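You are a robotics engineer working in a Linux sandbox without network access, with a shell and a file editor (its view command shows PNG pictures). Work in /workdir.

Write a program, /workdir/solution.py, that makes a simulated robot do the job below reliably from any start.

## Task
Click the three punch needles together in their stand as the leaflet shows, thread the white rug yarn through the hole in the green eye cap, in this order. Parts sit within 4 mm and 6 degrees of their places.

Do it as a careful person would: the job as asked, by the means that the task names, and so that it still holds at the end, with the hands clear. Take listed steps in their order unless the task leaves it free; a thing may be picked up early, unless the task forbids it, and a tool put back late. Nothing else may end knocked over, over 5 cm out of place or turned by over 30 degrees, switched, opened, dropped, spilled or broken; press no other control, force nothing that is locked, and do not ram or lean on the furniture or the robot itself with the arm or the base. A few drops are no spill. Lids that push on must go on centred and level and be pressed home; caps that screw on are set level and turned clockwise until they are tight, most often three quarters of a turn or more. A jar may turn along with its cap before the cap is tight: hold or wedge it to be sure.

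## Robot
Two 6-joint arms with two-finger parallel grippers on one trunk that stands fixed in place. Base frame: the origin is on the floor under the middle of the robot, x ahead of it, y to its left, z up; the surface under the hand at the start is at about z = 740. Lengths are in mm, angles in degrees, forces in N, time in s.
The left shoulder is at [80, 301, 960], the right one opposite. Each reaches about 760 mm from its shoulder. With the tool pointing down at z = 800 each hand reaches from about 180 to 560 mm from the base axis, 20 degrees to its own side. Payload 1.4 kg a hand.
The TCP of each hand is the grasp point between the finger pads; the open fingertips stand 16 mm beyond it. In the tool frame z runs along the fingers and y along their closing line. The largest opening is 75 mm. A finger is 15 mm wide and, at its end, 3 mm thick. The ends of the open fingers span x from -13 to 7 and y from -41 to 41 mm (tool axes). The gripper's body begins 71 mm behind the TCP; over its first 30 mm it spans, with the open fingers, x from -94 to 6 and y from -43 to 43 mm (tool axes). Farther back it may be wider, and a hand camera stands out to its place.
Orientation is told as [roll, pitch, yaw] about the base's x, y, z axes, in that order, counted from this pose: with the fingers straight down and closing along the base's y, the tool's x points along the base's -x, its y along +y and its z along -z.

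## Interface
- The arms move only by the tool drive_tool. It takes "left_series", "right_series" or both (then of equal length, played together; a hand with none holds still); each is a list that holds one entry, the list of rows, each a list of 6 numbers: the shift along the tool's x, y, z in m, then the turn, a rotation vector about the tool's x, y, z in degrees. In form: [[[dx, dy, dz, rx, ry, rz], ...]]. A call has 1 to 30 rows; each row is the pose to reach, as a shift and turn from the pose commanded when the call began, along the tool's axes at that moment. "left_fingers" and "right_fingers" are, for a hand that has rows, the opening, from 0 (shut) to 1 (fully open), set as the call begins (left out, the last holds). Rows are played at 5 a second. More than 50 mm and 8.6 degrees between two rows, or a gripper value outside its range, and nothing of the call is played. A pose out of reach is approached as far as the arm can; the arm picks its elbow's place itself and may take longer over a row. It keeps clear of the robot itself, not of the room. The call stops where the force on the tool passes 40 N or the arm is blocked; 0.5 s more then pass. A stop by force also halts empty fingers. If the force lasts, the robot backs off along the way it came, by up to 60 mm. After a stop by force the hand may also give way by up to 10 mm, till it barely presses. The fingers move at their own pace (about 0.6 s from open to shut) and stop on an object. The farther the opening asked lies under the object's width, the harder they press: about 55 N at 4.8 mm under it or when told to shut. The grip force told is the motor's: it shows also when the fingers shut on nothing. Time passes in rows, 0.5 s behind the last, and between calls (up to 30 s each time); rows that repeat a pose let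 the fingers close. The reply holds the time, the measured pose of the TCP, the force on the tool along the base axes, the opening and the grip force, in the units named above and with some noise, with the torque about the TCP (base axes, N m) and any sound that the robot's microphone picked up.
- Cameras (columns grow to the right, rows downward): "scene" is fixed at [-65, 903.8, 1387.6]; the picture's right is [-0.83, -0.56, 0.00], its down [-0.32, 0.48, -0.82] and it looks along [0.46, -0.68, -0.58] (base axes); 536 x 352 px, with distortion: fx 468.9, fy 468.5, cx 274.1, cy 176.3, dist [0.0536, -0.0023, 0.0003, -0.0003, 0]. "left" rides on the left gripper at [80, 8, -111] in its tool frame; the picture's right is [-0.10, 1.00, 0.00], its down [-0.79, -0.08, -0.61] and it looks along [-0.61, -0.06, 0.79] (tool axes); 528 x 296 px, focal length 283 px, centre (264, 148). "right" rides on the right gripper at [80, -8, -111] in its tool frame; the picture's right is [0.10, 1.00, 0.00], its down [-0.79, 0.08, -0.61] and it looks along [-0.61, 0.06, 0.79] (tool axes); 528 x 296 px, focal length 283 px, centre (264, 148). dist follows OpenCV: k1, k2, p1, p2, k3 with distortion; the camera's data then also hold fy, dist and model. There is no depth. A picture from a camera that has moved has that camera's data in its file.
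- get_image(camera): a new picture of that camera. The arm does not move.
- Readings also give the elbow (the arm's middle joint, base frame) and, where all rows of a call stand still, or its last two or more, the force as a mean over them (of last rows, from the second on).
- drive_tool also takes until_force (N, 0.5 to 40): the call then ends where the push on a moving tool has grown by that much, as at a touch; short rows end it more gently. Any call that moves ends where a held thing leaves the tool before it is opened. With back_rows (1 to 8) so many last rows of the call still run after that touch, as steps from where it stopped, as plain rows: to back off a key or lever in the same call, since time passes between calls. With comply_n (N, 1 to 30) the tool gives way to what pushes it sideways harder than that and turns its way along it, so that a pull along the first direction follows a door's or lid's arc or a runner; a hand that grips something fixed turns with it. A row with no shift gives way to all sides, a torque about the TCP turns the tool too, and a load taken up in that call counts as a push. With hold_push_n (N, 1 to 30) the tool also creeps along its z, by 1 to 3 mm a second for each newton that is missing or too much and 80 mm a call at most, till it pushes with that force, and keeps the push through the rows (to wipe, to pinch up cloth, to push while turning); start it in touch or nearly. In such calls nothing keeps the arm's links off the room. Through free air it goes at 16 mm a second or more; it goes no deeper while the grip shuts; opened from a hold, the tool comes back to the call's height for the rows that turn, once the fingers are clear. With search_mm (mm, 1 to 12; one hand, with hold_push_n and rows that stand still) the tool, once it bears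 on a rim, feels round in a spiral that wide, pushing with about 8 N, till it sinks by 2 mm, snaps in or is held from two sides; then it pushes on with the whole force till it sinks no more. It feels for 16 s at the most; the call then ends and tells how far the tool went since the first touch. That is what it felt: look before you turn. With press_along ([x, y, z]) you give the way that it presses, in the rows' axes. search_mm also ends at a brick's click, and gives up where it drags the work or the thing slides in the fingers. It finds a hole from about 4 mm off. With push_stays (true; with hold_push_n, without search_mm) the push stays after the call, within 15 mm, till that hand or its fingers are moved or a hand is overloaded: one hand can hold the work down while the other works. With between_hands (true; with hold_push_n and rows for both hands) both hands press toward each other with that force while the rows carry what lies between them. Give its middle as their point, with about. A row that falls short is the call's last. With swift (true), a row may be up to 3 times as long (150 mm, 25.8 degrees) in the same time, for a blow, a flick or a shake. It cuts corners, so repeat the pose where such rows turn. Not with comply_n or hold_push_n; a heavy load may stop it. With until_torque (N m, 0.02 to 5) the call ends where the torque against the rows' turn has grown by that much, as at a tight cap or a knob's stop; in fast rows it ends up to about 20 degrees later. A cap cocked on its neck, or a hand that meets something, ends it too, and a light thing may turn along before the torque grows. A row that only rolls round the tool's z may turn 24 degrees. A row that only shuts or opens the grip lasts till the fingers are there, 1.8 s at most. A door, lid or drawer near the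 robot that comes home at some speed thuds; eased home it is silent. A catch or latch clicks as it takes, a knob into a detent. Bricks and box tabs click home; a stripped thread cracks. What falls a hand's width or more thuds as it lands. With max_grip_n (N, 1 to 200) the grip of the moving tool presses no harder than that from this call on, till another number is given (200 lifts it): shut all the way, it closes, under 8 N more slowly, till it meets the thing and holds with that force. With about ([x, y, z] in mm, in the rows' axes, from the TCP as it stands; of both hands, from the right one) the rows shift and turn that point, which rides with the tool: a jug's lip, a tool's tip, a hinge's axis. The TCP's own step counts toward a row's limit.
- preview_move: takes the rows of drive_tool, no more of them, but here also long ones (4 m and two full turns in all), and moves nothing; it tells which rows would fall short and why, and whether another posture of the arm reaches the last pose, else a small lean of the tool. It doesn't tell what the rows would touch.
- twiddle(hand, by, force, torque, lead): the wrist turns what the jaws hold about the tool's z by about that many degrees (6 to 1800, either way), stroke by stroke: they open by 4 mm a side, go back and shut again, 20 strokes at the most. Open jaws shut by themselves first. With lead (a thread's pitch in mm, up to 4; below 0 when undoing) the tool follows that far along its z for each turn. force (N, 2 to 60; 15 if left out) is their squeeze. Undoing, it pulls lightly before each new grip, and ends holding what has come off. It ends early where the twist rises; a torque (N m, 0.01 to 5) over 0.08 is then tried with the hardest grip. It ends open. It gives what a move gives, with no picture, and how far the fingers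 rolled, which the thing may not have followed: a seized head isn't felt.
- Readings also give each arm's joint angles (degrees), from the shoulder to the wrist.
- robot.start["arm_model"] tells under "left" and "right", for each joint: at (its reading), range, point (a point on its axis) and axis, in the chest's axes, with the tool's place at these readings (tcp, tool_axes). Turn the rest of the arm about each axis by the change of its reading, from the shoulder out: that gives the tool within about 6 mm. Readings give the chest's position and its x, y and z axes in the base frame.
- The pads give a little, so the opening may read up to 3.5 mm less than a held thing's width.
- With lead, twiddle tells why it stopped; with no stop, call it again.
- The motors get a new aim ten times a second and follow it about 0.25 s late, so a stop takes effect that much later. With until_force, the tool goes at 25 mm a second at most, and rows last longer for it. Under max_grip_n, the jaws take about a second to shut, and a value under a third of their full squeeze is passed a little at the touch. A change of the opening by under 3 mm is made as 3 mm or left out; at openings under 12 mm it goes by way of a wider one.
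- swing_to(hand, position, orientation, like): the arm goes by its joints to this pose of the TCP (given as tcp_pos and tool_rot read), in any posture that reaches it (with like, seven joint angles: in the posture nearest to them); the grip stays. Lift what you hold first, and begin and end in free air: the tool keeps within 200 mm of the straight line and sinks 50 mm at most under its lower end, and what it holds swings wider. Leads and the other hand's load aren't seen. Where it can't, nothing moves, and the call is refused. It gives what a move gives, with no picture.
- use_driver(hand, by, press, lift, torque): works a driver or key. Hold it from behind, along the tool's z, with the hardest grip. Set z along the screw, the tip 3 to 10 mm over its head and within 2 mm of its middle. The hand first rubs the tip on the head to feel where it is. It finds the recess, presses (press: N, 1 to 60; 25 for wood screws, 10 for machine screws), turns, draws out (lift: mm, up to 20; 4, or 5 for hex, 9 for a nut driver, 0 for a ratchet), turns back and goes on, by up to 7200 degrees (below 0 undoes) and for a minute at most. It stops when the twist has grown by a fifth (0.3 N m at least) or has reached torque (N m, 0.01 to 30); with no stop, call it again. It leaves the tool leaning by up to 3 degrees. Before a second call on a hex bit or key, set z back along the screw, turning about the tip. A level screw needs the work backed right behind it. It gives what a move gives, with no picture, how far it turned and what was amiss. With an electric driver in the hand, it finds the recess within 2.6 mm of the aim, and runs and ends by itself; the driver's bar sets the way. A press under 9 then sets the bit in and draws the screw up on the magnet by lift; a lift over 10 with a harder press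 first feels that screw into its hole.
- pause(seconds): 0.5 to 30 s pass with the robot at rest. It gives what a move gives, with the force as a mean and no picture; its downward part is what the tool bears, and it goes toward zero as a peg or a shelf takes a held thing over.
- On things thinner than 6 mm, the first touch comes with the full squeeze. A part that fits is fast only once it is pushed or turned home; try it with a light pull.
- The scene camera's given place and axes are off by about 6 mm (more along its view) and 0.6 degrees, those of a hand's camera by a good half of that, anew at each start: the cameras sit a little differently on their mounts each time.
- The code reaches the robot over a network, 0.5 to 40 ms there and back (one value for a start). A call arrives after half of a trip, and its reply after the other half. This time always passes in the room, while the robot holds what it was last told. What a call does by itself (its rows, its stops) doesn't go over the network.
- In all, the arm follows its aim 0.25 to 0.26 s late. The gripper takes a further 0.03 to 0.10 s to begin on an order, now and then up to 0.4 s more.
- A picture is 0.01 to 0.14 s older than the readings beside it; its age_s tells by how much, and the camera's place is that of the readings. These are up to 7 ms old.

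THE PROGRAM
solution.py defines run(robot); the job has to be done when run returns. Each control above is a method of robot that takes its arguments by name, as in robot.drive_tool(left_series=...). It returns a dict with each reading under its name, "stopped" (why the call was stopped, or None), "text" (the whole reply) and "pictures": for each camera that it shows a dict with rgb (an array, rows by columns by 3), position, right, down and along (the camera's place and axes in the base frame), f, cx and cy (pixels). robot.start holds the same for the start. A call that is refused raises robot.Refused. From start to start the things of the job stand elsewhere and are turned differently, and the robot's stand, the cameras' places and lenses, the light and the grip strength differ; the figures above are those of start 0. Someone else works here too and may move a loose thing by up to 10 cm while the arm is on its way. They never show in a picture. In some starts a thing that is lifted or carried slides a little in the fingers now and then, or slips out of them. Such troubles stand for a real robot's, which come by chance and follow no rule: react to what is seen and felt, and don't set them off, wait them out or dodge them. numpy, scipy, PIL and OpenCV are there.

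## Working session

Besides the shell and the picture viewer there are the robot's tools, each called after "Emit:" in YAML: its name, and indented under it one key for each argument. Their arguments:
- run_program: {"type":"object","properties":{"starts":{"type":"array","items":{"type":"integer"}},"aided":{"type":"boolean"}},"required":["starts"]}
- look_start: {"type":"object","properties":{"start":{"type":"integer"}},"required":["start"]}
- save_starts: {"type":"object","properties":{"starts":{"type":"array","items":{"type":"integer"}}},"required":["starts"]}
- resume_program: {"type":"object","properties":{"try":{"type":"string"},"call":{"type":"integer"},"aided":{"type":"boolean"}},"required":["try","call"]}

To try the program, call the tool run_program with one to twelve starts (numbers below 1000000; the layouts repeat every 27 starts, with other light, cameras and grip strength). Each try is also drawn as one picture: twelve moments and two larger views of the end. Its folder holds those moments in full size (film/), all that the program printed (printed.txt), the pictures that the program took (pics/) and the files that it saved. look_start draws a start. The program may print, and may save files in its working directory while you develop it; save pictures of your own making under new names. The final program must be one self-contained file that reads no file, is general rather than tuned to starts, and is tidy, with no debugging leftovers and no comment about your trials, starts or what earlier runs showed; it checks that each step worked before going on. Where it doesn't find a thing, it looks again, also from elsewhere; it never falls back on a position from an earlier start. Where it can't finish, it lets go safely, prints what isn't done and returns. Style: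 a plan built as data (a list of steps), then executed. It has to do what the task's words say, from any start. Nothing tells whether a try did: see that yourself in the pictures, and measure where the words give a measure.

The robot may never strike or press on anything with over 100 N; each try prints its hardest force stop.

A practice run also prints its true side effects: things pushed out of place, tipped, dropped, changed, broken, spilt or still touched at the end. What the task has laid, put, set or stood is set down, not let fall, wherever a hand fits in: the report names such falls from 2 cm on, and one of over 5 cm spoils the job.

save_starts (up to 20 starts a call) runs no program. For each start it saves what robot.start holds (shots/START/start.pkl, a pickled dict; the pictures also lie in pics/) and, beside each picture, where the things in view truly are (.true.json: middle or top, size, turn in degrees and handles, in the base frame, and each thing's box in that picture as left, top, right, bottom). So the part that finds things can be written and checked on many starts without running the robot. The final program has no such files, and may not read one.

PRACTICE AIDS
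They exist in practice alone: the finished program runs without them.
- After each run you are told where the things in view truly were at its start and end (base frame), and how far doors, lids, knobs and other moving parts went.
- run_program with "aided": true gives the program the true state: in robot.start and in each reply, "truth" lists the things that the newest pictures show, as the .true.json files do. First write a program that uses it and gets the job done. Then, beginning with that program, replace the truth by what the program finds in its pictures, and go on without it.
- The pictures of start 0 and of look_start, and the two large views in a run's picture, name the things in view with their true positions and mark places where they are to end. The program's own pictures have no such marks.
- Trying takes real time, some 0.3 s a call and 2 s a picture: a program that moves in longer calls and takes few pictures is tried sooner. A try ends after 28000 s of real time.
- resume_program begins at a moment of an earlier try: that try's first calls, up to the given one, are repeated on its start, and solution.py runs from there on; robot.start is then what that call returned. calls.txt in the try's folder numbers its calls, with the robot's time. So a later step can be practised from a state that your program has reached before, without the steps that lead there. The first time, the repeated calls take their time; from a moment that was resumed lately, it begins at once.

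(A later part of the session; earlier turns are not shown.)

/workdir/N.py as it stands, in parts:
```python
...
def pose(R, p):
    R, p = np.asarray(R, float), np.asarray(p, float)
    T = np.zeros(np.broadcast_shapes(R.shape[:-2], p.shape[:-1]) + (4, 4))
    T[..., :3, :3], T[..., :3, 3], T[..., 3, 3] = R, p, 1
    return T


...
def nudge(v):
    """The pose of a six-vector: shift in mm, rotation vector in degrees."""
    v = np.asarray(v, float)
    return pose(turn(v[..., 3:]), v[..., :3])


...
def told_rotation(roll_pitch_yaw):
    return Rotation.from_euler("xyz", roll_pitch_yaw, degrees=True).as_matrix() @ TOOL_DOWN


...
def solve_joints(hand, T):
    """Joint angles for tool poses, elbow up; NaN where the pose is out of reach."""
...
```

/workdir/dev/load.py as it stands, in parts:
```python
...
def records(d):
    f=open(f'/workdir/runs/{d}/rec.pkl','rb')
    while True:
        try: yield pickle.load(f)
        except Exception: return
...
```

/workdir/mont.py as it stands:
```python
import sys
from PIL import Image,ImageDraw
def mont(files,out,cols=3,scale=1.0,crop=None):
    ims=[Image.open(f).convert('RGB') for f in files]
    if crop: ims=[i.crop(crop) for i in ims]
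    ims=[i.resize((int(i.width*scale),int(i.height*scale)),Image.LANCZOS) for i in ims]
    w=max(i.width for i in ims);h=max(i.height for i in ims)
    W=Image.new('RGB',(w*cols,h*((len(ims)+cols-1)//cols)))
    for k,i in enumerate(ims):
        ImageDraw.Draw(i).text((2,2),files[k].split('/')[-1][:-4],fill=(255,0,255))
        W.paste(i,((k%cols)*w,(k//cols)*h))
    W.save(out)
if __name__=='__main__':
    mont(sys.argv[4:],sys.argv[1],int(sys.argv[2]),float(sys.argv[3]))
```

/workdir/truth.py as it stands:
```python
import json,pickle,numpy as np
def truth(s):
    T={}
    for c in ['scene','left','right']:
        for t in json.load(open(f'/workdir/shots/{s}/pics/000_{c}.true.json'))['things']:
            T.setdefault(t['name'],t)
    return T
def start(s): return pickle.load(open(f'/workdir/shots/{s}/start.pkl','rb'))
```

```bash
cd /workdir && cat runs/013_start0/log.txt | cut -c1-330
```

```text
checkpoint survey call 36
===== blue point
inspect found ['stand', 'blue point', 'red handle', 'green handle'] missed [] moved [ 0.01  0.11 -0.48  0.17 -0.05 -0.  ] bel [360.11 197.79 748.4 ] [503.4  171.55 762.83] {'blue point': ([371.0, 197.0, 748.0], 90, 162.0), 'stand': ([514.0, 172.0, 763.0], 0, 98.0)}
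[Grasp(hand='left', pitch=-50, roll=np.float64(90.0), score=np.float64(0.3954591137701258)), Grasp(hand='left', pitch=-55, roll=np.float64(90.0), score=np.float64(0.23489158920225467))]
hover found ['stand', 'blue point', 'red handle', 'blue handle', 'green handle', 'red cap', 'blue cap'] missed [] moved [-0.07 -0.21  1.4  -0.15  0.17  0.  ] bel [360.64 199.1  748.17] [503.85 172.95 762.98] {'blue point': ([371.0, 197.0, 748.0], 90, 162.0), 'stand': ([514.0, 172.0, 763.0], 0, 98.0)}
low found ['stand', 'blue point', 'red handle', 'blue handle', 'green handle', 'red cap'] missed ['blue cap'] moved [ 0.1  -0.11  0.33 -0.02  0.03  0.  ] bel [360.65 199.44 748.06] [503.89 173.35 762.98] {'blue point': ([371.0, 197.0, 748.0], 90, 162.0), 'stand': ([514.0, 172.0, 763.0], 0, 98.0)}
at found ['blue point', 'red handle', 'blue handle', 'green handle', 'red cap', 'blue cap'] missed ['stand'] moved [ 0.05 -0.06  0.09  0.06 -0.01 -0.  ] bel [360.63 199.54 748.01] [503.83 173.46 762.97] {'blue point': ([371.0, 197.0, 748.0], 90, 162.0), 'stand': ([514.0, 172.0, 763.0], 0, 98.0)}
off [-1.12  1.19 -1.65 -0.26 -0.04  0.15] force [ 0.7  0.6 -1.2]
gap 14.4 time: 121.0
left_tcp_pos: [377.3, 212.6, 760.3]
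left_tool_rot: [4.4, -38.8, -111.9]
left_ft_force: [1.7, 0.7, 1.1]
left_mean force: [0.5, 0.7, 0.05]
left_ft_torque: [-0.04, 0.02, 0.0]
left_finger_gap: 14.4
left_grasp_force: 55.1
left_joint angles: [3.1, 35.4, 0.0, 115.6, 38.5, 52.0, -110.5]
left_elbow: [233.2, 291.0, 1175.0]
right_tcp_pos: [184.9, -482.0, 992.6]
right_tool_rot: [0.0, -9.9, -55.1]
right_ft_force: [1.0, -0.6, 0.1]
right_mean force: [1.43, -1.29, 0.73]
right_ft_torque: [0.04, -0.05, -0.01]
right_finger_gap: 0.0
right_grasp_force: 38.4
right_joint angles: [-55.5, -10.6, 0.0, 110.4, 70.4, 90.0, -0.4]
right_elbow: [43.9, -275.9, 1218.8]
left joints allow a turn about the tool's z of: [0.0, -240.0]
chest position: [-0.1, 0.2, 960.1]
chest axes: [[1.0, 0.0, 0.0], [0.0, 1.0, 0.0], [0.0, 0.0, 1.0]]
rel-hold [-2.9  -2.17 -0.38 -0.13 -0.04  0.53]
lifted found ['stand', 'blue point', 'red handle', 'blue handle', 'green handle', 'blue cap'] missed ['red cap'] moved [ 0.06 -1.31 -0.61 -0.67 -2.2   0.06] bel [361.33 198.51 797.38] [503.7  173.56 762.98] {'blue point': ([372.0, 197.0, 797.0], 90, 162.0), 'stand': ([514.0, 172.0, 763.0], 0, 98.0)}
in hand [-3.19 -0.19 -0.15 -0.52 -2.25 -0.  ]
seat 0.30636223268841384 120.0 [  38.25   36.83  111.45   11.1   139.73 -112.81]
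over found ['stand', 'green handle', 'blue cap'] missed ['blue point'] moved [ 0.01 -1.36 -0.04 -0.04 -0.07  0.08] bel [493.22 175.65 837.63] [503.75 173.63 762.98] {'blue point': ([504.0, 174.0, 838.0], 1, 127.0), 'stand': ([514.0, 172.0, 763.0], 0, 98.0)}
near found ['stand', 'blue point', 'green handle', 'blue cap'] missed [] moved [-0.35 -1.65  0.24 -0.01 -1.32  0.11] bel [495.47 173.92 821.3 ] [503.79 173.64 762.99] {'blue point': ([506.0, 172.0, 822.0], 2, 127.0), 'stand': ([514.0, 172.0, 763.0], 0, 98.0)}
near2 found ['stand', 'blue point', 'green handle', 'blue cap'] missed [] moved [ 0.65 -1.27 -0.36  0.35 -0.01 -0.  ] bel [494.59 173.08 816.51] [503.76 173.66 762.99] {'blue point': ([505.0, 171.0, 816.0], 3, 126.0), 'stand': ([514.0, 172.0, 763.0], 0, 98.0)}
checkpoint point call 66
f0 [-0.18  1.08 -1.88] time: 138.0
left_tcp_pos: [489.5, 153.1, 843.4]
left_tool_rot: [3.1, 53.9, -140.9]
left_ft_force: [0.2, 0.6, -2.7]
left_mean force: [-0.18, 1.08, -1.88]
left_ft_torque: [-0.01, -0.04, -0.02]
left_finger_gap: 14.4
left_grasp_force: 55.6
left_joint angles: [38.8, 40.0, 0.0, 111.7, 7.8, 141.0, -113.5]
left_elbow: [208.1, 180.9, 1162.0]
right_tcp_pos: [184.6, -481.8, 992.5]
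right_tool_rot: [0.0, -9.8, -55.1]
right_ft_force: [1.4, -1.5, 1.1]
right_mean force: [0.71, -0.99, 0.37]
right_ft_torque: [-0.01, -0.06, -0.01]
right_finger_gap: 0.0
right_grasp_force: 39.2
right_joint angles: [-55.5, -10.7, 0.0, 110.5, 70.4, 90.0, -0.4]
right_elbow: [43.9, -275.9, 1218.8]
left joints allow a turn about the tool's z of: [0.0, -240.0]
chest position: [-0.1, 0.2, 960.1]
chest axes: [[1.0, 0.0, 0.0], [0.0, 1.0, 0.0], [0.0, 0.0, 1.0]]
h 33.0 is [ 1.75 -1.9  34.82] [-0.49 -0.37 -0.09] f [-1.36  0.39  3.17] []
h 31.0 is [-1.19  0.98 30.8 ] [-0.16 -0.3   0.08] f [ 0.01 -1.92  3.13] []
h 29.0 is [ 0.64 -0.05 29.25] [0.08 0.12 0.02] f [-2.04  0.4   3.07] []
h 23.0 is [ 0.87 -0.66 24.8 ] [-0.19 -0.12 -0.02] f [-0.17 -0.78  3.6 ] []
h 15 is [-0.19 -0.77 13.74] [-0.35 -0.33 -0.1 ] f [ 0.3  -1.75  3.16] []
h 8 is [ 0.31 -0.84  7.84] [-0.1  -0.11 -0.04] f [-2.12 -0.33  3.24] []
h 5.0 is [ 0.08 -0.61  5.66] [ 0.01  0.03 -0.03] f [-1.2  -1.4   3.65] []
h 3.0 is [ 0.25 -0.69  2.53] [-0.03 -0.04 -0.07] f [-1.43 -1.17  3.7 ] []
h 1.0 is [ 0.26 -0.67  1.42] [ 0.    0.02 -0.03] f [-1.55 -0.97  4.48] []
h -1.0 is [ 0.22 -0.56  1.16] [ 0.05  0.01 -0.02] f [-1.94 -1.49  5.32] []
h -3.0 is [ 0.33 -0.64  1.1 ] [-0.15 -0.41 -0.05] f [-2.81 -2.29  7.31] []
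h -5.0 is [ 0.45 -0.54  1.25] [-0.19 -0.59  0.04] f [-6.44  0.89  8.31] []
h -7.0 is [ 0.86 -0.41  1.31] [ 0.25 -0.38  0.24] f [-6.43  1.78  8.77] []
h -9.0 is [0.9  0.62 1.07] [ 0.51 -1.21  0.42] f [-6.57 -1.74 12.49] []
h -11.0 is [0.96 0.65 0.86] [ 1.16 -1.78  0.52] f [-12.22   0.91  16.74] []
h -13.0 is [0.87 0.3  0.49] [ 1.33 -2.33  0.76] f [-13.94   0.26  19.66] []
h -15.0 is [0.74 0.21 1.04] [ 1.59 -2.92  0.88] f [-12.73  -1.84  20.61] []
h -17.0 is [0.67 0.31 1.43] [ 1.97 -3.39  1.11] f [-16.56   1.67  21.32] []
{'blue point': ([505.0, 170.0, 789.0], 5, 128.0), 'stand': ([514.0, 172.0, 763.0], 0, 98.0)}
relaxed [ 0.57 -1.95  0.76] [-4.1  -4.09  8.35]
done found ['stand', 'green handle'] missed ['blue point'] moved [ 0.01  0.01  0.    0.   -0.    0.01] bel [495.81 172.6  782.49] [503.75 173.67 762.99] {'blue point': ([506.0, 170.0, 782.0], 0, 128.0), 'stand': ([514.0, 172.0, 763.0], 0, 98.0)}
inspect found ['stand', 'red handle', 'green handle', 'blue cap'] missed ['blue point'] moved [ 0.01 -0.03 -0.   -0.   -0.   -0.01] bel [495.84 172.62 782.49] [503.78 173.69 762.99] {'blue point': ([506.0, 170.0, 782.0], 0, 128.0), 'stand': ([514.0, 172.0, 763.0], 0, 98.0)}
seated at [0. 8. 7.]
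===== blue handle
inspect found ['blue handle', 'red cap'] missed [] moved [-0.03  0.   -0.04 -0.02 -0.03  0.  ] bel [286.6  191.66 753.39] [503.73 173.68 762.98] {'blue handle': ([297.0, 190.0, 753.0], 93, -122.0), 'stand': ([514.0, 172.0, 763.0], 0, 98.0)}
[Grasp(hand='left', pitch=70, roll=np.float64(270.0), score=np.float64(1.1996384944132497)), Grasp(hand='left', pitch=80, roll=np.float64(270.0), score=np.float64(1.1996384944132497))]
hover found ['blue handle', 'green handle'] missed [] moved [ 0.04  0.02 -0.12 -0.02 -0.06  0.  ] bel [286.52 191.76 753.42] [503.61 173.72 762.99] {'blue handle': ([297.0, 190.0, 753.0], 93, -122.0), 'stand': ([514.0, 172.0, 763.0], 0, 98.0)}
low found ['blue handle', 'green handle', 'red cap'] missed [] moved [-0.   -0.   -0.02 -0.04 -0.   -0.  ] bel [286.5  191.76 753.42] [503.58 173.7  762.98] {'blue handle': ([297.0, 190.0, 753.0], 93, -122.0), 'stand': ([514.0, 172.0, 763.0], 0, 98.0)}
at found ['blue handle', 'green handle', 'red cap'] missed [] moved [ 0.02 -0.01 -0.01 -0.02 -0.01  0.  ] bel [286.5  191.79 753.41] [503.56 173.69 762.99] {'blue handle': ([297.0, 190.0, 753.0], 93, -122.0), 'stand': ([514.0, 172.0, 763.0], 0, 98.0)}
off [-2.46  2.15  1.04  2.83  1.13  2.53] force [ 2.9 -0.7  2.6]
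gap 19.1 time: 205.1
left_tcp_pos: [299.3, 183.4, 754.2]
left_tool_rot: [-3.1, 21.1, -36.5]
left_ft_force: [2.1, -0.4, 1.6]
left_mean force: [3.03, -0.79, 1.54]
left_ft_torque: [0.08, 0.06, 0.0]
left_finger_gap: 19.1
left_grasp_force: 55.1
left_joint angles: [27.4, 47.3, 0.0, 100.9, 53.1, 90.1, -8.4]
left_elbow: [250.0, 201.0, 1139.0]
right_tcp_pos: [183.6, -481.4, 992.6]
right_tool_rot: [-0.1, -9.8, -55.1]
right_ft_force: [-0.3, -0.7, -0.1]
right_mean force: [0.75, -0.89, 0.11]
right_ft_torque: [-0.01, -0.04, 0.01]
right_finger_gap: 0.0
right_grasp_force: 39.0
right_joint angles: [-55.5, -10.9, 0.0, 110.6, 70.4, 90.0, -0.5]
right_elbow: [42.9, -274.8, 1218.9]
left joints allow a turn about the tool's z of: [110.0, -130.0]
chest position: [-0.1, -0.1, 960.0]
chest axes: [[1.0, 0.0, 0.0], [0.0, 1.0, 0.0], [0.0, 0.0, 1.0]]
rel-hold [-2.63 -4.7  -1.3  -1.63 -0.88  2.43]
lifted found ['blue handle', 'green handle'] missed [] moved [ 0.69 -0.76 -0.37 -1.61 -0.75 -0.14] bel [296.08 199.12 789.33] [503.58 173.7  762.99] {'blue handle': ([306.0, 197.0, 789.0], 93, -123.0), 'stand': ([514.0, 172.0, 763.0], 0, 98.0)}
in hand [-2.34 -0.11 -1.47 -1.53 -1.69 -0.01]
seat 1.0 210.0 [  3.33  17.04 129.29 -28.62  46.15 -24.96]
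over found ['blue handle'] missed [] moved [ 0.   -0.48  0.82 -0.1  -0.41 -0.01] bel [502.35 173.39 859.78] [503.58 173.7  762.99] {'blue handle': ([512.0, 171.0, 860.0], 4, -155.0), 'stand': ([514.0, 172.0, 763.0], 0, 98.0)}
near found ['stand', 'blue point', 'blue handle'] missed [] moved [ 0.41 -0.77  0.67 -0.13  0.05 -0.14] bel [506.7  170.71 849.5 ] [503.56 173.71 762.98] {'blue handle': ([517.0, 168.0, 849.0], 3, -155.0), 'stand': ([514.0, 172.0, 763.0], 0, 98.0)}
near2 found ['stand', 'blue point', 'blue handle'] missed [] moved [ 0.36 -0.59  0.68 -0.09  0.04 -0.08] bel [506.59 170.33 849.13] [503.56 173.73 762.98] {'blue handle': ([517.0, 168.0, 849.0], 2, -155.0), 'stand': ([514.0, 172.0, 763.0], 0, 98.0)}
checkpoint handle call 141
f0 [ 3.3  -0.32 -1.69] time: 223.6
left_tcp_pos: [511.2, 169.6, 863.4]
left_tool_rot: [10.4, -72.1, -64.0]
left_ft_force: [2.8, -0.6, -0.5]
left_mean force: [3.3, -0.32, -1.69]
left_ft_torque: [-0.08, -0.07, -0.04]
left_finger_gap: 19.1
left_grasp_force: 55.1
left_joint angles: [2.5, 28.7, 0.0, 128.7, -40.9, 42.5, -23.5]
left_elbow: [207.1, 293.9, 1191.9]
right_tcp_pos: [183.7, -481.2, 992.7]
right_tool_rot: [-0.2, -9.8, -55.1]
right_ft_force: [0.7, -1.0, 0.0]
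right_mean force: [0.4, -0.45, -0.01]
right_ft_torque: [-0.04, -0.01, 0.01]
right_finger_gap: 0.0
right_grasp_force: 38.8
right_joint angles: [-55.5, -10.9, 0.0, 110.6, 70.4, 90.1, -0.5]
right_elbow: [42.9, -274.8, 1218.9]
left joints allow a turn about the tool's z of: [90.0, -140.0]
chest position: [-0.1, -0.1, 960.0]
chest axes: [[1.0, 0.0, 0.0], [0.0, 1.0, 0.0], [0.0, 0.0, 1.0]]
h 12 is [12.18 -1.24  2.87] [-3.17  0.43 -1.71] f [-0.95 -0.04  2.03] []
h 10 is [11.98 -1.53  2.78] [-3.18  0.43 -1.81] f [-0.69  0.11  2.54] []
h 8 is [12.19 -1.72  2.46] [-3.16  0.4  -1.72] f [-1.36  0.41  3.33] []
h 5.0 is [12.41 -1.53  2.15] [-3.21  0.27 -1.73] f [-2.33  0.51  4.86] []
h 3.0 is [12.87 -1.43  1.79] [-3.2  -0.2  -1.72] f [-2.99  0.23  5.14] []
h 1.0 is [13.62 -2.01  1.36] [-3.18 -0.48 -1.87] f [-3.39  0.41  5.34] []
h -1.0 is [14.18 -2.7   1.08] [-3.22 -0.86 -1.83] f [-2.75  0.84  5.84] []
h -3.0 is [14.93 -2.89  0.44] [-3.17 -1.22 -1.9 ] f [-2.8   0.84  6.03] []
h -5.0 is [14.55 -2.68 -3.31] [-3.23 -1.09 -1.87] f [-1.78  0.4   5.04] []
h -7.0 is [15.34 -2.44 -7.03] [-3.   -1.08 -1.59] f [-2.38  0.49  4.69] []
h -9.0 is [16.1  -2.35 -7.56] [-3.1  -1.37 -1.63] f [-2.14  0.13  5.16] []
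h -11.0 is [16.62 -2.25 -8.09] [-3.02 -1.56 -1.58] f [-2.57 -0.09  5.34] []
h -13.0 is [16.86 -2.45 -8.3 ] [-3.04 -1.79 -1.71] f [-2.25 -0.06  5.49] []
h -15.0 is [17.42 -2.74 -8.84] [-3.14 -2.1  -1.76] f [-3.49  0.46  6.74] []
h -17.0 is [18.28 -2.93 -9.68] [-3.13 -2.46 -1.82] f [-2.88  0.46  6.65] []
h -19.0 is [ 18.53  -3.13 -10.11] [-3.14 -2.73 -1.87] f [-3.5   0.59  7.44] []
h -21.0 is [ 19.19  -3.02 -14.01] [-3.19 -2.9  -1.8 ] f [-3.41  0.35  7.06] []
h -23.0 is [ 19.19  -2.92 -14.19] [-3.21 -2.87 -1.89] f [-4.67  0.52  8.17] []
h -25.0 is [ 19.19  -3.21 -14.49] [-3.2  -2.87 -1.89] f [-5.77  0.72 10.11] []
h -27.0 is [ 19.2   -3.4  -14.72] [-3.18 -2.9  -1.8 ] f [-5.83  1.21 12.26] []
h -29.0 is [ 19.4   -2.91 -14.9 ] [-3.19 -2.9  -1.8 ] f [-7.11  0.96 13.58] []
{'blue handle': ([524.0, 166.0, 834.0], 3, -155.0), 'stand': ([514.0, 172.0, 763.0], 0, 98.0)}
relaxed [17.73 -0.06 -6.6 ] [-0.34 -0.39 -0.01]
done found [] missed ['blue handle'] moved [0. 0. 0. 0. 0. 0.] bel [494.69 172.53 845.19] [503.56 173.73 762.98] {'blue handle': ([530.0, 165.0, 831.0], 0, -151.0), 'stand': ([514.0, 172.0, 763.0], 0, 98.0)}
inspect found ['stand', 'blue point', 'green handle', 'blue cap'] missed ['blue handle'] moved [ 0.3  -0.03  0.14 -0.14 -0.13  0.01] bel [494.68 172.84 845.33] [503.55 173.71 762.97] {'blue handle': ([530.0, 165.0, 831.0], 0, -151.0), 'stand': ([514.0, 172.0, 763.0], 0, 98.0)}
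seated at [ 0.  0. 52.]
===== blue cap
inspect found ['stand', 'blue point', 'red handle', 'green handle', 'blue cap'] missed ['blue handle'] moved [ 0.   -0.05  0.    0.09 -0.05  0.  ] bel [412.81 225.02 752.11] [503.52 173.72 762.96] {'blue cap': ([423.0, 223.0, 753.0], 0, -4.0), 'stand': ([514.0, 172.0, 763.0], 0, 98.0)}
[Grasp(hand='left', pitch=10, roll=np.float64(260.0), score=np.float64(0.14797645900634326)), Grasp(hand='left', pitch=10, roll=np.float64(250.0), score=np.float64(0.11299808548428712))]
hover found ['stand', 'blue point', 'red handle', 'green handle', 'blue cap'] missed ['blue handle'] moved [-0.01 -0.07  0.    0.02  0.02 -0.  ] bel [412.8  224.94 752.12] [503.52 173.62 762.98] {'blue cap': ([423.0, 223.0, 753.0], 0, -4.0), 'stand': ([514.0, 172.0, 763.0], 0, 98.0)}
low found ['blue point'] missed ['stand', 'green handle', 'blue cap'] moved [-0.02 -0.   -0.   -0.   -0.    0.  ] bel [412.78 224.94 752.11] [503.5  173.62 762.99] {'blue cap': ([423.0, 223.0, 753.0], 0, -4.0), 'stand': ([514.0, 172.0, 763.0], 0, 98.0)}
at found [] missed ['stand', 'blue point', 'green handle', 'blue cap'] moved [0. 0. 0. 0. 0. 0.] bel [412.78 224.94 752.11] [503.5  173.62 762.99] {'blue cap': ([423.0, 223.0, 753.0], 0, -4.0), 'stand': ([514.0, 172.0, 763.0], 0, 98.0)}
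off [-6.24 -2.42  0.25  3.55 -3.97 -0.18] force [-0.6  0.3 10.7]
gap 23.0 time: 299.6
left_tcp_pos: [428.9, 211.4, 757.5]
left_tool_rot: [1.2, -13.3, -102.4]
left_ft_force: [-0.3, 1.0, 7.9]
left_mean force: [-0.95, -0.22, 8.47]
left_ft_torque: [-0.01, 0.11, 0.03]
left_finger_gap: 23.0
left_grasp_force: 55.0
left_joint angles: [14.2, 38.0, 0.0, 106.5, 33.8, 76.8, -87.9]
left_elbow: [237.0, 255.0, 1168.0]
right_tcp_pos: [183.4, -481.1, 993.0]
right_tool_rot: [-0.2, -9.9, -55.0]
right_ft_force: [0.7, 0.1, 0.5]
right_mean force: [0.12, -0.04, -0.1]
right_ft_torque: [-0.01, 0.0, 0.0]
right_finger_gap: 0.0
right_grasp_force: 39.3
right_joint angles: [-55.6, -11.0, 0.0, 110.7, 70.5, 90.1, -0.5]
right_elbow: [42.9, -274.8, 1218.9]
left joints allow a turn about the tool's z of: [20.0, -210.0]
chest position: [-0.2, -0.2, 960.0]
chest axes: [[1.0, 0.0, 0.0002], [0.0, 1.0, 0.0001], [-0.0002, -0.0001, 1.0]]
rel-hold [-6.92 -5.76  0.38  1.62  4.03  0.64]
lifted found ['stand', 'blue point', 'green handle', 'blue cap'] missed ['blue handle'] moved [ 0.1  -0.38 -1.95  0.23  5.14  0.  ] bel [425.2  224.92 780.96] [503.55 173.63 763.  ] {'blue cap': ([436.0, 225.0, 783.0], 3, -4.0), 'stand': ([514.0, 172.0, 763.0], 0, 98.0)}
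in hand [-7.46 -0.1  -0.97  0.26  9.22 -0.01]
seat 1.0000000000000002 200.0 [ 15.9   36.65  60.94  66.18  76.12 -45.89]
over found ['stand', 'red cap', 'blue cap'] missed ['blue handle'] moved [-0.15 -1.02 -0.5   0.19  0.49  0.09] bel [504.06 174.99 907.65] [503.56 173.67 763.  ] {'blue cap': ([513.0, 175.0, 910.0], 8, 35.0), 'stand': ([514.0, 172.0, 763.0], 0, 98.0)}
near found ['stand', 'red cap', 'blue cap'] missed ['blue handle'] moved [ 0.29 -1.04 -0.36 -0.04  0.53 -0.04] bel [501.69 175.52 884.48] [503.57 173.68 763.  ] {'blue cap': ([510.0, 176.0, 887.0], 8, 35.0), 'stand': ([514.0, 172.0, 763.0], 0, 98.0)}
near2 found ['stand', 'red cap', 'blue cap'] missed ['blue handle'] moved [-0.05 -0.49  0.51  0.04  0.8   0.02] bel [505.24 174.95 886.12] [503.57 173.68 763.  ] {'blue cap': ([514.0, 175.0, 888.0], 9, 35.0), 'stand': ([514.0, 172.0, 763.0], 0, 98.0)}
checkpoint cap call 223
f0 [ 4.3  -0.4  -0.11] time: 317.9
left_tcp_pos: [518.2, 164.7, 897.1]
left_tool_rot: [-1.6, -23.7, -64.1]
left_ft_force: [3.6, 0.4, -0.2]
left_mean force: [4.3, -0.4, -0.11]
left_ft_torque: [-0.06, 0.0, -0.02]
left_finger_gap: 23.0
left_grasp_force: 55.6
left_joint angles: [13.7, 41.3, 0.0, 66.9, 57.4, 70.9, -48.3]
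left_elbow: [249.0, 254.1, 1158.1]
right_tcp_pos: [183.3, -481.1, 993.1]
right_tool_rot: [-0.2, -9.9, -55.0]
right_ft_force: [0.4, 0.2, -0.6]
right_mean force: [0.03, -0.3, -0.1]
right_ft_torque: [0.0, -0.02, -0.01]
right_finger_gap: 0.0
right_grasp_force: 39.5
right_joint angles: [-55.6, -11.0, 0.0, 110.7, 70.5, 90.1, -0.5]
right_elbow: [42.9, -274.8, 1218.9]
left joints allow a turn about the tool's z of: [70.0, -170.0]
chest position: [-0.1, -0.1, 960.0]
chest axes: [[1.0, 0.0, 0.0], [0.0, 1.0, 0.0], [0.0, 0.0, 1.0]]
h 9 is [  9.45   3.31 -11.22] [-2.62  2.69 -1.09] f [ 0.43 -0.23  0.44] []
h 7 is [  9.35   3.12 -11.92] [-2.62  2.69 -1.09] f [-0.11 -0.25  0.58] []
h 5 is [  9.34   3.14 -13.61] [-2.62  2.68 -1.09] f [-0.1  -0.14  0.66] []
h 3.0 is [  9.24   3.25 -16.1 ] [-2.62  2.68 -1.1 ] f [-0.5  -0.43  0.69] []
h 1.0 is [  8.83   3.36 -17.89] [-2.62  2.68 -1.1 ] f [-0.35 -0.19  0.5 ] []
h -1.0 is [  8.13   3.48 -20.44] [-2.58  2.81 -1.13] f [-0.04 -0.18  0.44] []
h -3.0 is [  7.62   3.51 -23.12] [-2.57  2.81 -1.13] f [0.13 0.01 0.32] []
h -5.0 is [  7.82   3.12 -24.24] [-2.66  2.76 -1.13] f [-0.19 -0.01  0.44] []
h -7.0 is [  7.61   3.24 -26.34] [-2.62  2.68 -1.1 ] f [ 0.16 -0.13  0.45] []
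h -9.0 is [  8.21   2.76 -26.87] [-2.67  2.55 -1.16] f [-0.45 -0.07  0.57] []
h -11.0 is [  7.7    3.07 -29.45] [-2.67  2.55 -1.16] f [-0.67 -0.33  0.39] []
h -13.0 is [  7.3    3.38 -31.43] [-2.67  2.55 -1.16] f [-0.64 -0.1   0.4 ] []
h -15.0 is [  7.99   2.7  -32.57] [-2.71  2.43 -1.13] f [-1.13 -0.02  0.54] []
h -17.0 is [  9.     2.21 -32.63] [-2.81  2.18 -1.25] f [-1.15  0.19  0.65] []
h -19.0 is [  8.69   2.23 -34.63] [-2.77  2.1  -1.22] f [-1.7   0.19  0.82] []
h -21.0 is [  8.38   2.35 -36.92] [-2.77  2.09 -1.22] f [-1.54  0.12  0.74] []
h -23.0 is [  8.58   1.87 -37.95] [-2.81  1.97 -1.18] f [-1.37  0.36  1.05] []
h -25.0 is [  8.78   1.69 -38.86] [-2.77  1.89 -1.25] f [-2.26  0.15  1.01] []
h -27.0 is [  8.48   1.71 -41.34] [-2.77  1.89 -1.25] f [-1.92  0.32  0.65] []
h -29.0 is [  7.97   1.73 -43.43] [-2.77  1.89 -1.25] f [-2.37  0.63  0.84] []
{'blue cap': ([511.0, 174.0, 856.0], 9, 35.0), 'stand': ([514.0, 172.0, 763.0], 0, 98.0)}
relaxed [  8.1    2.29 -19.8 ] [-4.72  0.76 -1.69]
done found ['stand', 'red cap'] missed ['blue handle', 'blue cap'] moved [ 0.03 -0.04 -0.01  0.02  0.01  0.01] bel [494.93 172.45 896.39] [503.57 173.7  763.  ] {'blue cap': ([571.0, 173.0, 754.0], 81, 61.0), 'stand': ([514.0, 172.0, 763.0], 0, 98.0)}
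inspect found ['stand', 'blue point', 'red handle', 'red cap'] missed ['blue handle', 'blue cap'] moved [ 0.    0.02 -0.03 -0.03  0.03  0.  ] bel [494.91 172.45 896.36] [503.58 173.72 763.  ] {'blue cap': ([571.0, 173.0, 754.0], 81, 61.0), 'stand': ([514.0, 172.0, 763.0], 0, 98.0)}
seated at [ 0.   0.  44.5]
```

```bash
cd /workdir/runs/013_start0 && ls | head -50 && python3 ../../mont.py ../../v/m.png 2 0.75 o004* o005* o008* o009* o010* o011*
```

```text
calls.txt
ck_cap.pkl
ck_handle.pkl
ck_point.pkl
ck_survey.pkl
film
film.png
log.txt
o001_inspect.png
o002_hover.png
o003_low.png
o004_at.png
o005_lifted.png
o006_over.png
o007_near.png
o008_near2.png
o009_pressed.png
o010_done.png
o011_inspect.png
o012_inspect.png
o013_hover.png
o014_low.png
o015_at.png
o016_lifted.png
o017_over.png
o018_near.png
o019_near2.png
o020_pressed.png
o021_done.png
o022_inspect.png
o023_inspect.png
o024_hover.png
o025_low.png
o026_at.png
o027_lifted.png
o028_over.png
o029_near.png
o030_near2.png
o031_pressed.png
o032_done.png
o033_inspect.png
pics
printed.txt
rec.pkl
solution.py
```

View /workdir/v/m.png

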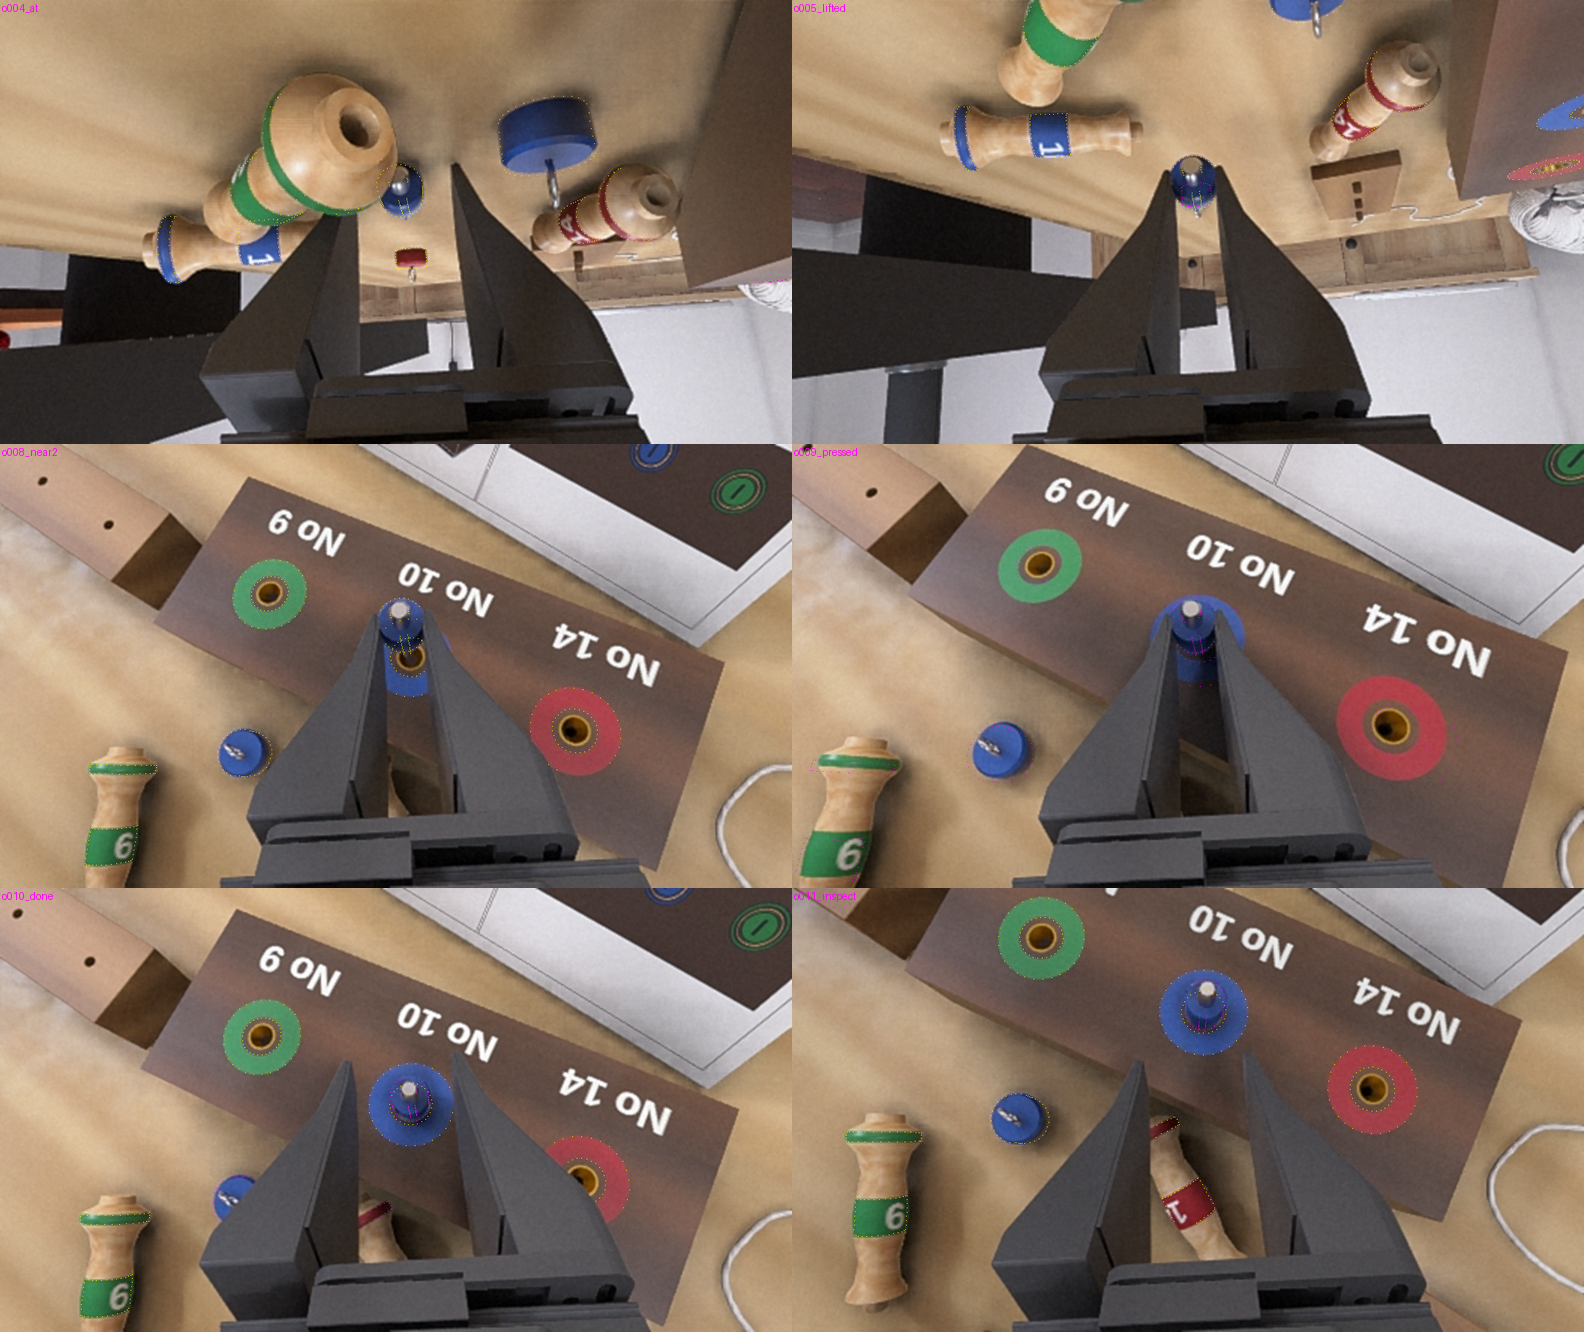

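View /workdir/runs/013_start0/film.png

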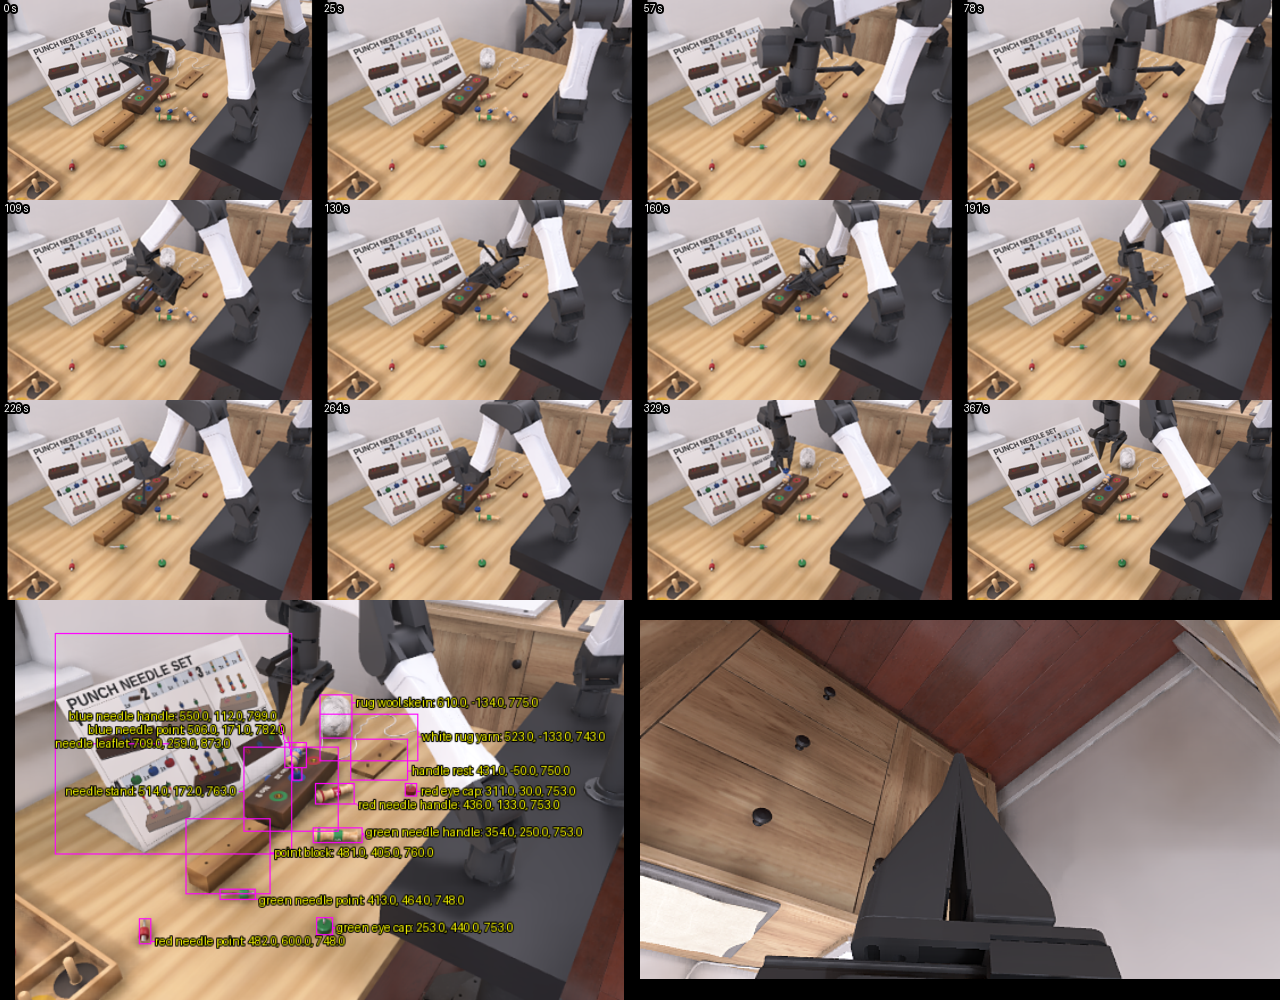

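```bash
cd /workdir && cat > dev/t_aim.py <<'E'
from load import *
d=sys.argv[1];hand=sys.argv[2];R=list(records(d))
def told(r): return pose(told_rotation(r[hand+'_tool_rot']),r[hand+'_tcp_pos'])
cmd=told(R[0][2]);keys=set()
for i,(n,kw,r) in enumerate(R):
    keys|=set(r)
    if n=='drive_tool' and hand+'_series' in kw:
        m=np.array(kw[hand+'_series'][0])*[1e3,1e3,1e3,1,1,1];cmd=cmd@nudge(m[-1])
        if r['stopped']: cmd=told(r)
        if int(sys.argv[3])<=i<=int(sys.argv[4]) and np.abs(m).max()>0: print(i,len(m),'cmd-meas',solve_joints(hand,cmd)-solve_joints(hand,told(r)),'move',m[-1],[l for l in r['text'].split('\n') if not any(l.startswith(p) for p in ('left_','right_','time','chest','left joints','right joints'))])
print(keys)
E
python3 dev/t_aim.py 013_start0 left 1 142 | cut -c1-260
```

```text
1 13 cmd-meas [-0.3  -0.59  0.39 -0.41 -0.18  0.31] move [163.88 154.26 -19.46  -4.8   -9.14 -56.48] []
4 15 cmd-meas [ 0.06  0.5  -0.58  0.91 -0.58 -0.07] move [ 102.71 -342.38    2.      3.16   49.24  -41.77] []
6 30 cmd-meas [ 0.32 -0.85  0.66 -0.75  0.43 -0.37] move [ -4.88 108.18  54.18 -47.89 -30.51 152.72] []
7 21 cmd-meas [ 0.19 -0.71  0.31 -0.81  0.41 -0.69] move [-80.97 -38.78 -73.03 -30.83  16.09 104.43] []
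10 18 cmd-meas [-0.41  0.37 -0.53  0.41 -0.48  0.22] move [ 126.85 -412.2   138.03   44.27   -4.44  -65.23] []
12 19 cmd-meas [ 0.38  0.69 -0.56  0.49 -0.36  0.6 ] move [-407.11  -16.31 -246.74  -10.76  -22.96  -13.64] []
14 22 cmd-meas [-0.3   1.05 -0.67  0.33 -0.59  0.23] move [ 157.18  125.78   91.79   24.7     3.71 -109.18] []
16 16 cmd-meas [-0.36 -0.95  0.35 -0.33 -0.56  0.43] move [-68.77  93.5  -38.34  10.07   8.89 -75.46] []
18 16 cmd-meas [ 0.3  -0.71  0.09 -0.32 -0.56  0.09] move [291.63 255.35 126.81 -17.08  35.54  30.4 ] []
20 23 cmd-meas [-0.1  -0.63  0.59  0.34  0.37 -0.18] move [-140.56  309.52 -425.93  -17.53  -66.85   11.45] []
37 15 cmd-meas [ 0.52  1.21 -0.4  -0.19 -0.56  0.3 ] move [ 131.32 -299.42  163.74   19.35   25.85   34.91] []
40 28 cmd-meas [ 0.35  0.64  0.39  0.46 -0.52 -0.42] move [  8.8  -11.77  11.95  21.84  -6.64 126.17] []
42 6 cmd-meas [ 0.21  0.68  0.34 -0.6   0.3   0.27] move [29.89  1.77 30.34 -0.7   1.37 -0.27] []
44 4 cmd-meas [-0.22  0.5  -0.32 -0.89  0.36 -0.31] move [ 9.49  7.85 -0.28 -1.42  0.39  1.01] []
45 3 cmd-meas [-0.14 -1.1   0.41 -0.7   0.28  0.56] move [-4.43 -0.74 -5.64 -0.78  0.31 -0.38] []
46 3 cmd-meas [ 0.38 -0.85 -0.65 -0.39  0.35  0.39] move [-3.99  7.68  0.09 -0.22  0.23  1.28] []
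47 3 cmd-meas [ 0.16  0.54 -0.27  0.52  0.29 -0.32] move [  3.02 -10.33   8.91   2.18  -0.82  -0.79] []
49 3 cmd-meas [-0.11  0.46  0.54  0.74  0.69  0.27] move [ 3.02 -9.05 -0.27  0.25 -0.32 -2.42] []
50 3 cmd-meas [ 0.43 -1.1   0.41  0.32  0.44 -0.25] move [-8.8   6.63 -4.96 -0.62  0.4   2.7 ] []
51 3 cmd-meas [ 0.4  -0.75 -0.35 -0.58  0.44  0.46] move [ 1.55 10.47 -3.34 -1.51  0.66  0.32] []
54 7 cmd-meas [-0.29 -1.02 -0.53  0.74  0.24 -0.25] move [-29.32   1.27 -44.57  -0.22  -0.19  -0.21] []
56 22 cmd-meas [ 0.46  0.89 -0.47 -1.19  0.67 -0.1 ] move [-43.09 127.14 -13.53  -3.33  86.33  37.01] []
58 5 cmd-meas [ 0.25  0.48  0.57 -0.94  0.32 -0.51] move [-18.64  -3.73  12.37   0.23   0.11   1.8 ] []
59 3 cmd-meas [-0.25 -1.24  0.39 -0.38 -0.28  0.22] move [11.1  -2.39 -1.85 -0.19 -0.68 -2.26] []
60 3 cmd-meas [-0.18 -0.92 -0.64 -0.53  0.54  0.24] move [ 8.74  7.26 -2.57 -0.95  1.46 -1.76] []
61 3 cmd-meas [ 0.31  0.74 -0.35  0.02  0.31  0.17] move [-16.47  -4.21   2.74   1.26  -0.83   3.08] []
63 3 cmd-meas [ 0.39  0.97  0.49 -0.99  0.84 -0.37] move [-6.21 -2.46  2.25  0.11  1.14  1.09] []
64 3 cmd-meas [ 0.32  0.61  0.33 -0.62  0.45  0.09] move [-0.04 -0.97  0.03  0.08  0.21 -1.  ] []
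65 3 cmd-meas [ 0.35 -1.11 -0.43  0.11 -0.28 -0.05] move [11.28  9.18 -7.4  -1.44 -0.5  -0.39] []
68 2 cmd-meas [-0.18  0.83 -0.19  0.35 -0.09  0.58] move [-8.37 -9.21 12.57  2.08 -0.53 -0.09] []
70 2 cmd-meas [-0.2   0.91  0.05 -0.05  0.45  0.42] move [-2.73 -5.33  1.83  0.5   0.82  0.22] []
72 2 cmd-meas [-0.12  0.7  -0.36  0.16 -0.31 -0.3 ] move [-1.    5.9   0.72 -0.3  -0.93  1.02] []
74 2 cmd-meas [ 0.32  1.01  0.59 -0.8  -0.2   0.5 ] move [-11.13  -0.46   0.01  -0.81   0.03  -0.54] []
76 2 cmd-meas [0.23 0.75 0.16 0.23 0.56 0.49] move [-4.73 -1.82  4.4   0.4   0.84  0.07] []
78 2 cmd-meas [-0.32  0.74 -0.52  0.14  0.53  0.42] move [ 1.59  0.56  7.59  0.49  0.16 -0.87] []
80 2 cmd-meas [-0.37  0.87  0.56 -0.18  0.59 -0.45] move [-5.98 -5.64  2.81  0.63 -0.26  1.71] []
82 2 cmd-meas [-0.36  0.68  0.51  0.08  0.63 -0.25] move [-1.72  0.1   1.24 -0.04  0.02 -0.06] []
84 2 cmd-meas [-0.4   0.77  0.61 -0.28  0.58 -0.46] move [-1.38  0.    0.96 -0.01  0.   -0.  ] []
86 2 cmd-meas [-0.41  1.06  0.65 -0.47  0.48 -0.39] move [-1.98 -0.56  1.23  0.05 -0.02  0.04] []
88 2 cmd-meas [-0.41  1.45  0.3  -0.38 -0.46 -0.23] move [-3.76  1.73  1.72 -0.54 -0.78 -0.23] []
90 2 cmd-meas [-0.42  1.71 -0.82 -0.48 -0.66  0.47] move [ 2.46  5.55  0.12 -0.65  0.27 -1.78] []
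92 2 cmd-meas [-0.49  1.83 -0.25 -1.87 -1.13 -0.67] move [-2.18  1.01  1.31 -0.12 -0.19  0.91] []
94 2 cmd-meas [-0.64  2.84  0.4  -2.32 -2.26 -0.76] move [-10.88  -5.55   5.43   0.22  -0.62   0.76] []
96 2 cmd-meas [-0.95  3.73 -0.58 -2.6  -4.01 -0.82] move [-5.41  4.63  5.44 -0.58 -0.9  -0.43] []
98 2 cmd-meas [-1.4   4.56 -0.45 -3.09 -6.45 -1.34] move [-9.99 -1.3   7.04 -0.15 -1.73  0.18] []
100 2 cmd-meas [-1.52  4.75  0.23 -2.66 -7.13 -1.3 ] move [-5.27 -6.01  1.98  0.58 -0.25  0.77] []
102 2 cmd-meas [-1.6   4.81 -0.65 -2.79 -7.79 -1.27] move [ 2.06  5.83  0.29 -0.58  0.25 -0.77] []
105 2 cmd-meas [-1.32  0.86  1.04 -0.87 -5.1  -1.59] move [ 21.56  -2.34 -16.6    0.1   -0.04   0.14] []
108 7 cmd-meas [-0.14 -1.28 -0.05  0.38 -0.79 -0.27] move [ 46.39   7.17 -30.13  -0.84   0.28  -0.72] []
110 4 cmd-meas [ 0.53 -0.87 -0.15  0.53 -0.27  0.58] move [-34.49  -3.61 -22.59  -3.36  -6.22  -2.82] []
112 13 cmd-meas [ 0.66  0.09  0.84  0.98 -1.24  0.28] move [-120.3  -134.3   -79.77   16.8   -20.75   18.23] ["left hand out of reach, approached as far as the arm can: row 12 (row 12: the arm would meet the robot's body; short by 5.0 mm and 1.0 degrees)"]
115 27 cmd-meas [-0.43  1.04  0.09  0.89 -0.72  0.31] move [  32.16  -12.23   11.31   37.25  -21.64 -108.35] []
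117 6 cmd-meas [ 0.42  1.08  1.23 -0.83  0.36  0.42] move [-12.72  -1.81  44.3   -1.21   0.12   0.91] []
119 4 cmd-meas [ 0.37  0.37  1.49 -2.29  0.11  0.48] move [-6.2   0.33 -2.21 -0.11 -1.92 -0.08] []
120 4 cmd-meas [ 0.31  0.37  1.48 -2.24  0.01  0.24] move [-0.  0. -0. -0.  0. -0.] []
121 4 cmd-meas [ 0.37  0.36  1.48 -2.25  0.09  0.29] move [-0.  0. -0. -0.  0. -0.] []
122 4 cmd-meas [ 0.3   0.36  1.49 -2.26  0.04  0.41] move [-0.  0. -0. -0.  0. -0.] []
124 4 cmd-meas [ 0.3   0.68  1.14 -1.9   0.03  0.27] move [-0.12  0.17  0.32  0.03 -0.09 -0.01] []
125 4 cmd-meas [ 0.29  0.44  1.47 -2.32  0.08  0.52] move [-0.    0.   -0.01 -0.    0.   -0.  ] []
126 4 cmd-meas [ 0.2   0.43  1.43 -2.24 -0.04  0.34] move [-0.    0.   -0.01 -0.    0.   -0.  ] []
129 7 cmd-meas [-0.31 -0.84  0.23  0.93 -0.52 -0.3 ] move [ 14.49  10.72 -48.39   1.97   0.86   2.46] []
131 25 cmd-meas [-0.39  1.04  0.63 -0.08 -0.32 -0.77] move [-125.78   99.57 -133.97    1.04  -89.64   20.41] []
133 4 cmd-meas [ 0.17  0.05  0.9   2.05  1.46 -1.14] move [ 3.71 -2.03  6.59 -0.62 -0.42  1.62] []
134 4 cmd-meas [ 0.01 -0.21  0.8   2.53  0.75 -0.92] move [ 3.06 -2.03 -0.53  0.32  0.66 -0.68] []
135 4 cmd-meas [ 0.11 -0.63  1.24  2.38  1.17 -0.9 ] move [-0. -0. -0.  0.  0.  0.] []
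136 4 cmd-meas [ 0.06 -0.56  0.95  2.88  1.05 -0.95] move [-0.  0. -0. -0.  0. -0.] []
138 4 cmd-meas [ 0.02 -0.6   1.    3.3   1.01 -0.99] move [ 1.62 -0.92  0.34 -0.2  -0.25  0.35] []
139 4 cmd-meas [ 0.03 -0.45  0.58  3.86  0.72 -0.87] move [-0.  0. -0.  0.  0. -0.] []
140 4 cmd-meas [-0.04 -0.42  0.84  3.25  0.82 -0.94] move [-0.  0. -0.  0.  0. -0.] []
{'arm_model', 'right_ft_force', 'stopped', 'left_joint angles', 'right_joint angles', 'truth', 'pictures', 'left_grasp_force', 'time', 'chest axes', 'left_ft_torque', 'left_tool_rot', "right joints allow a turn about the tool's z of", 'chest position', 'taken'
```

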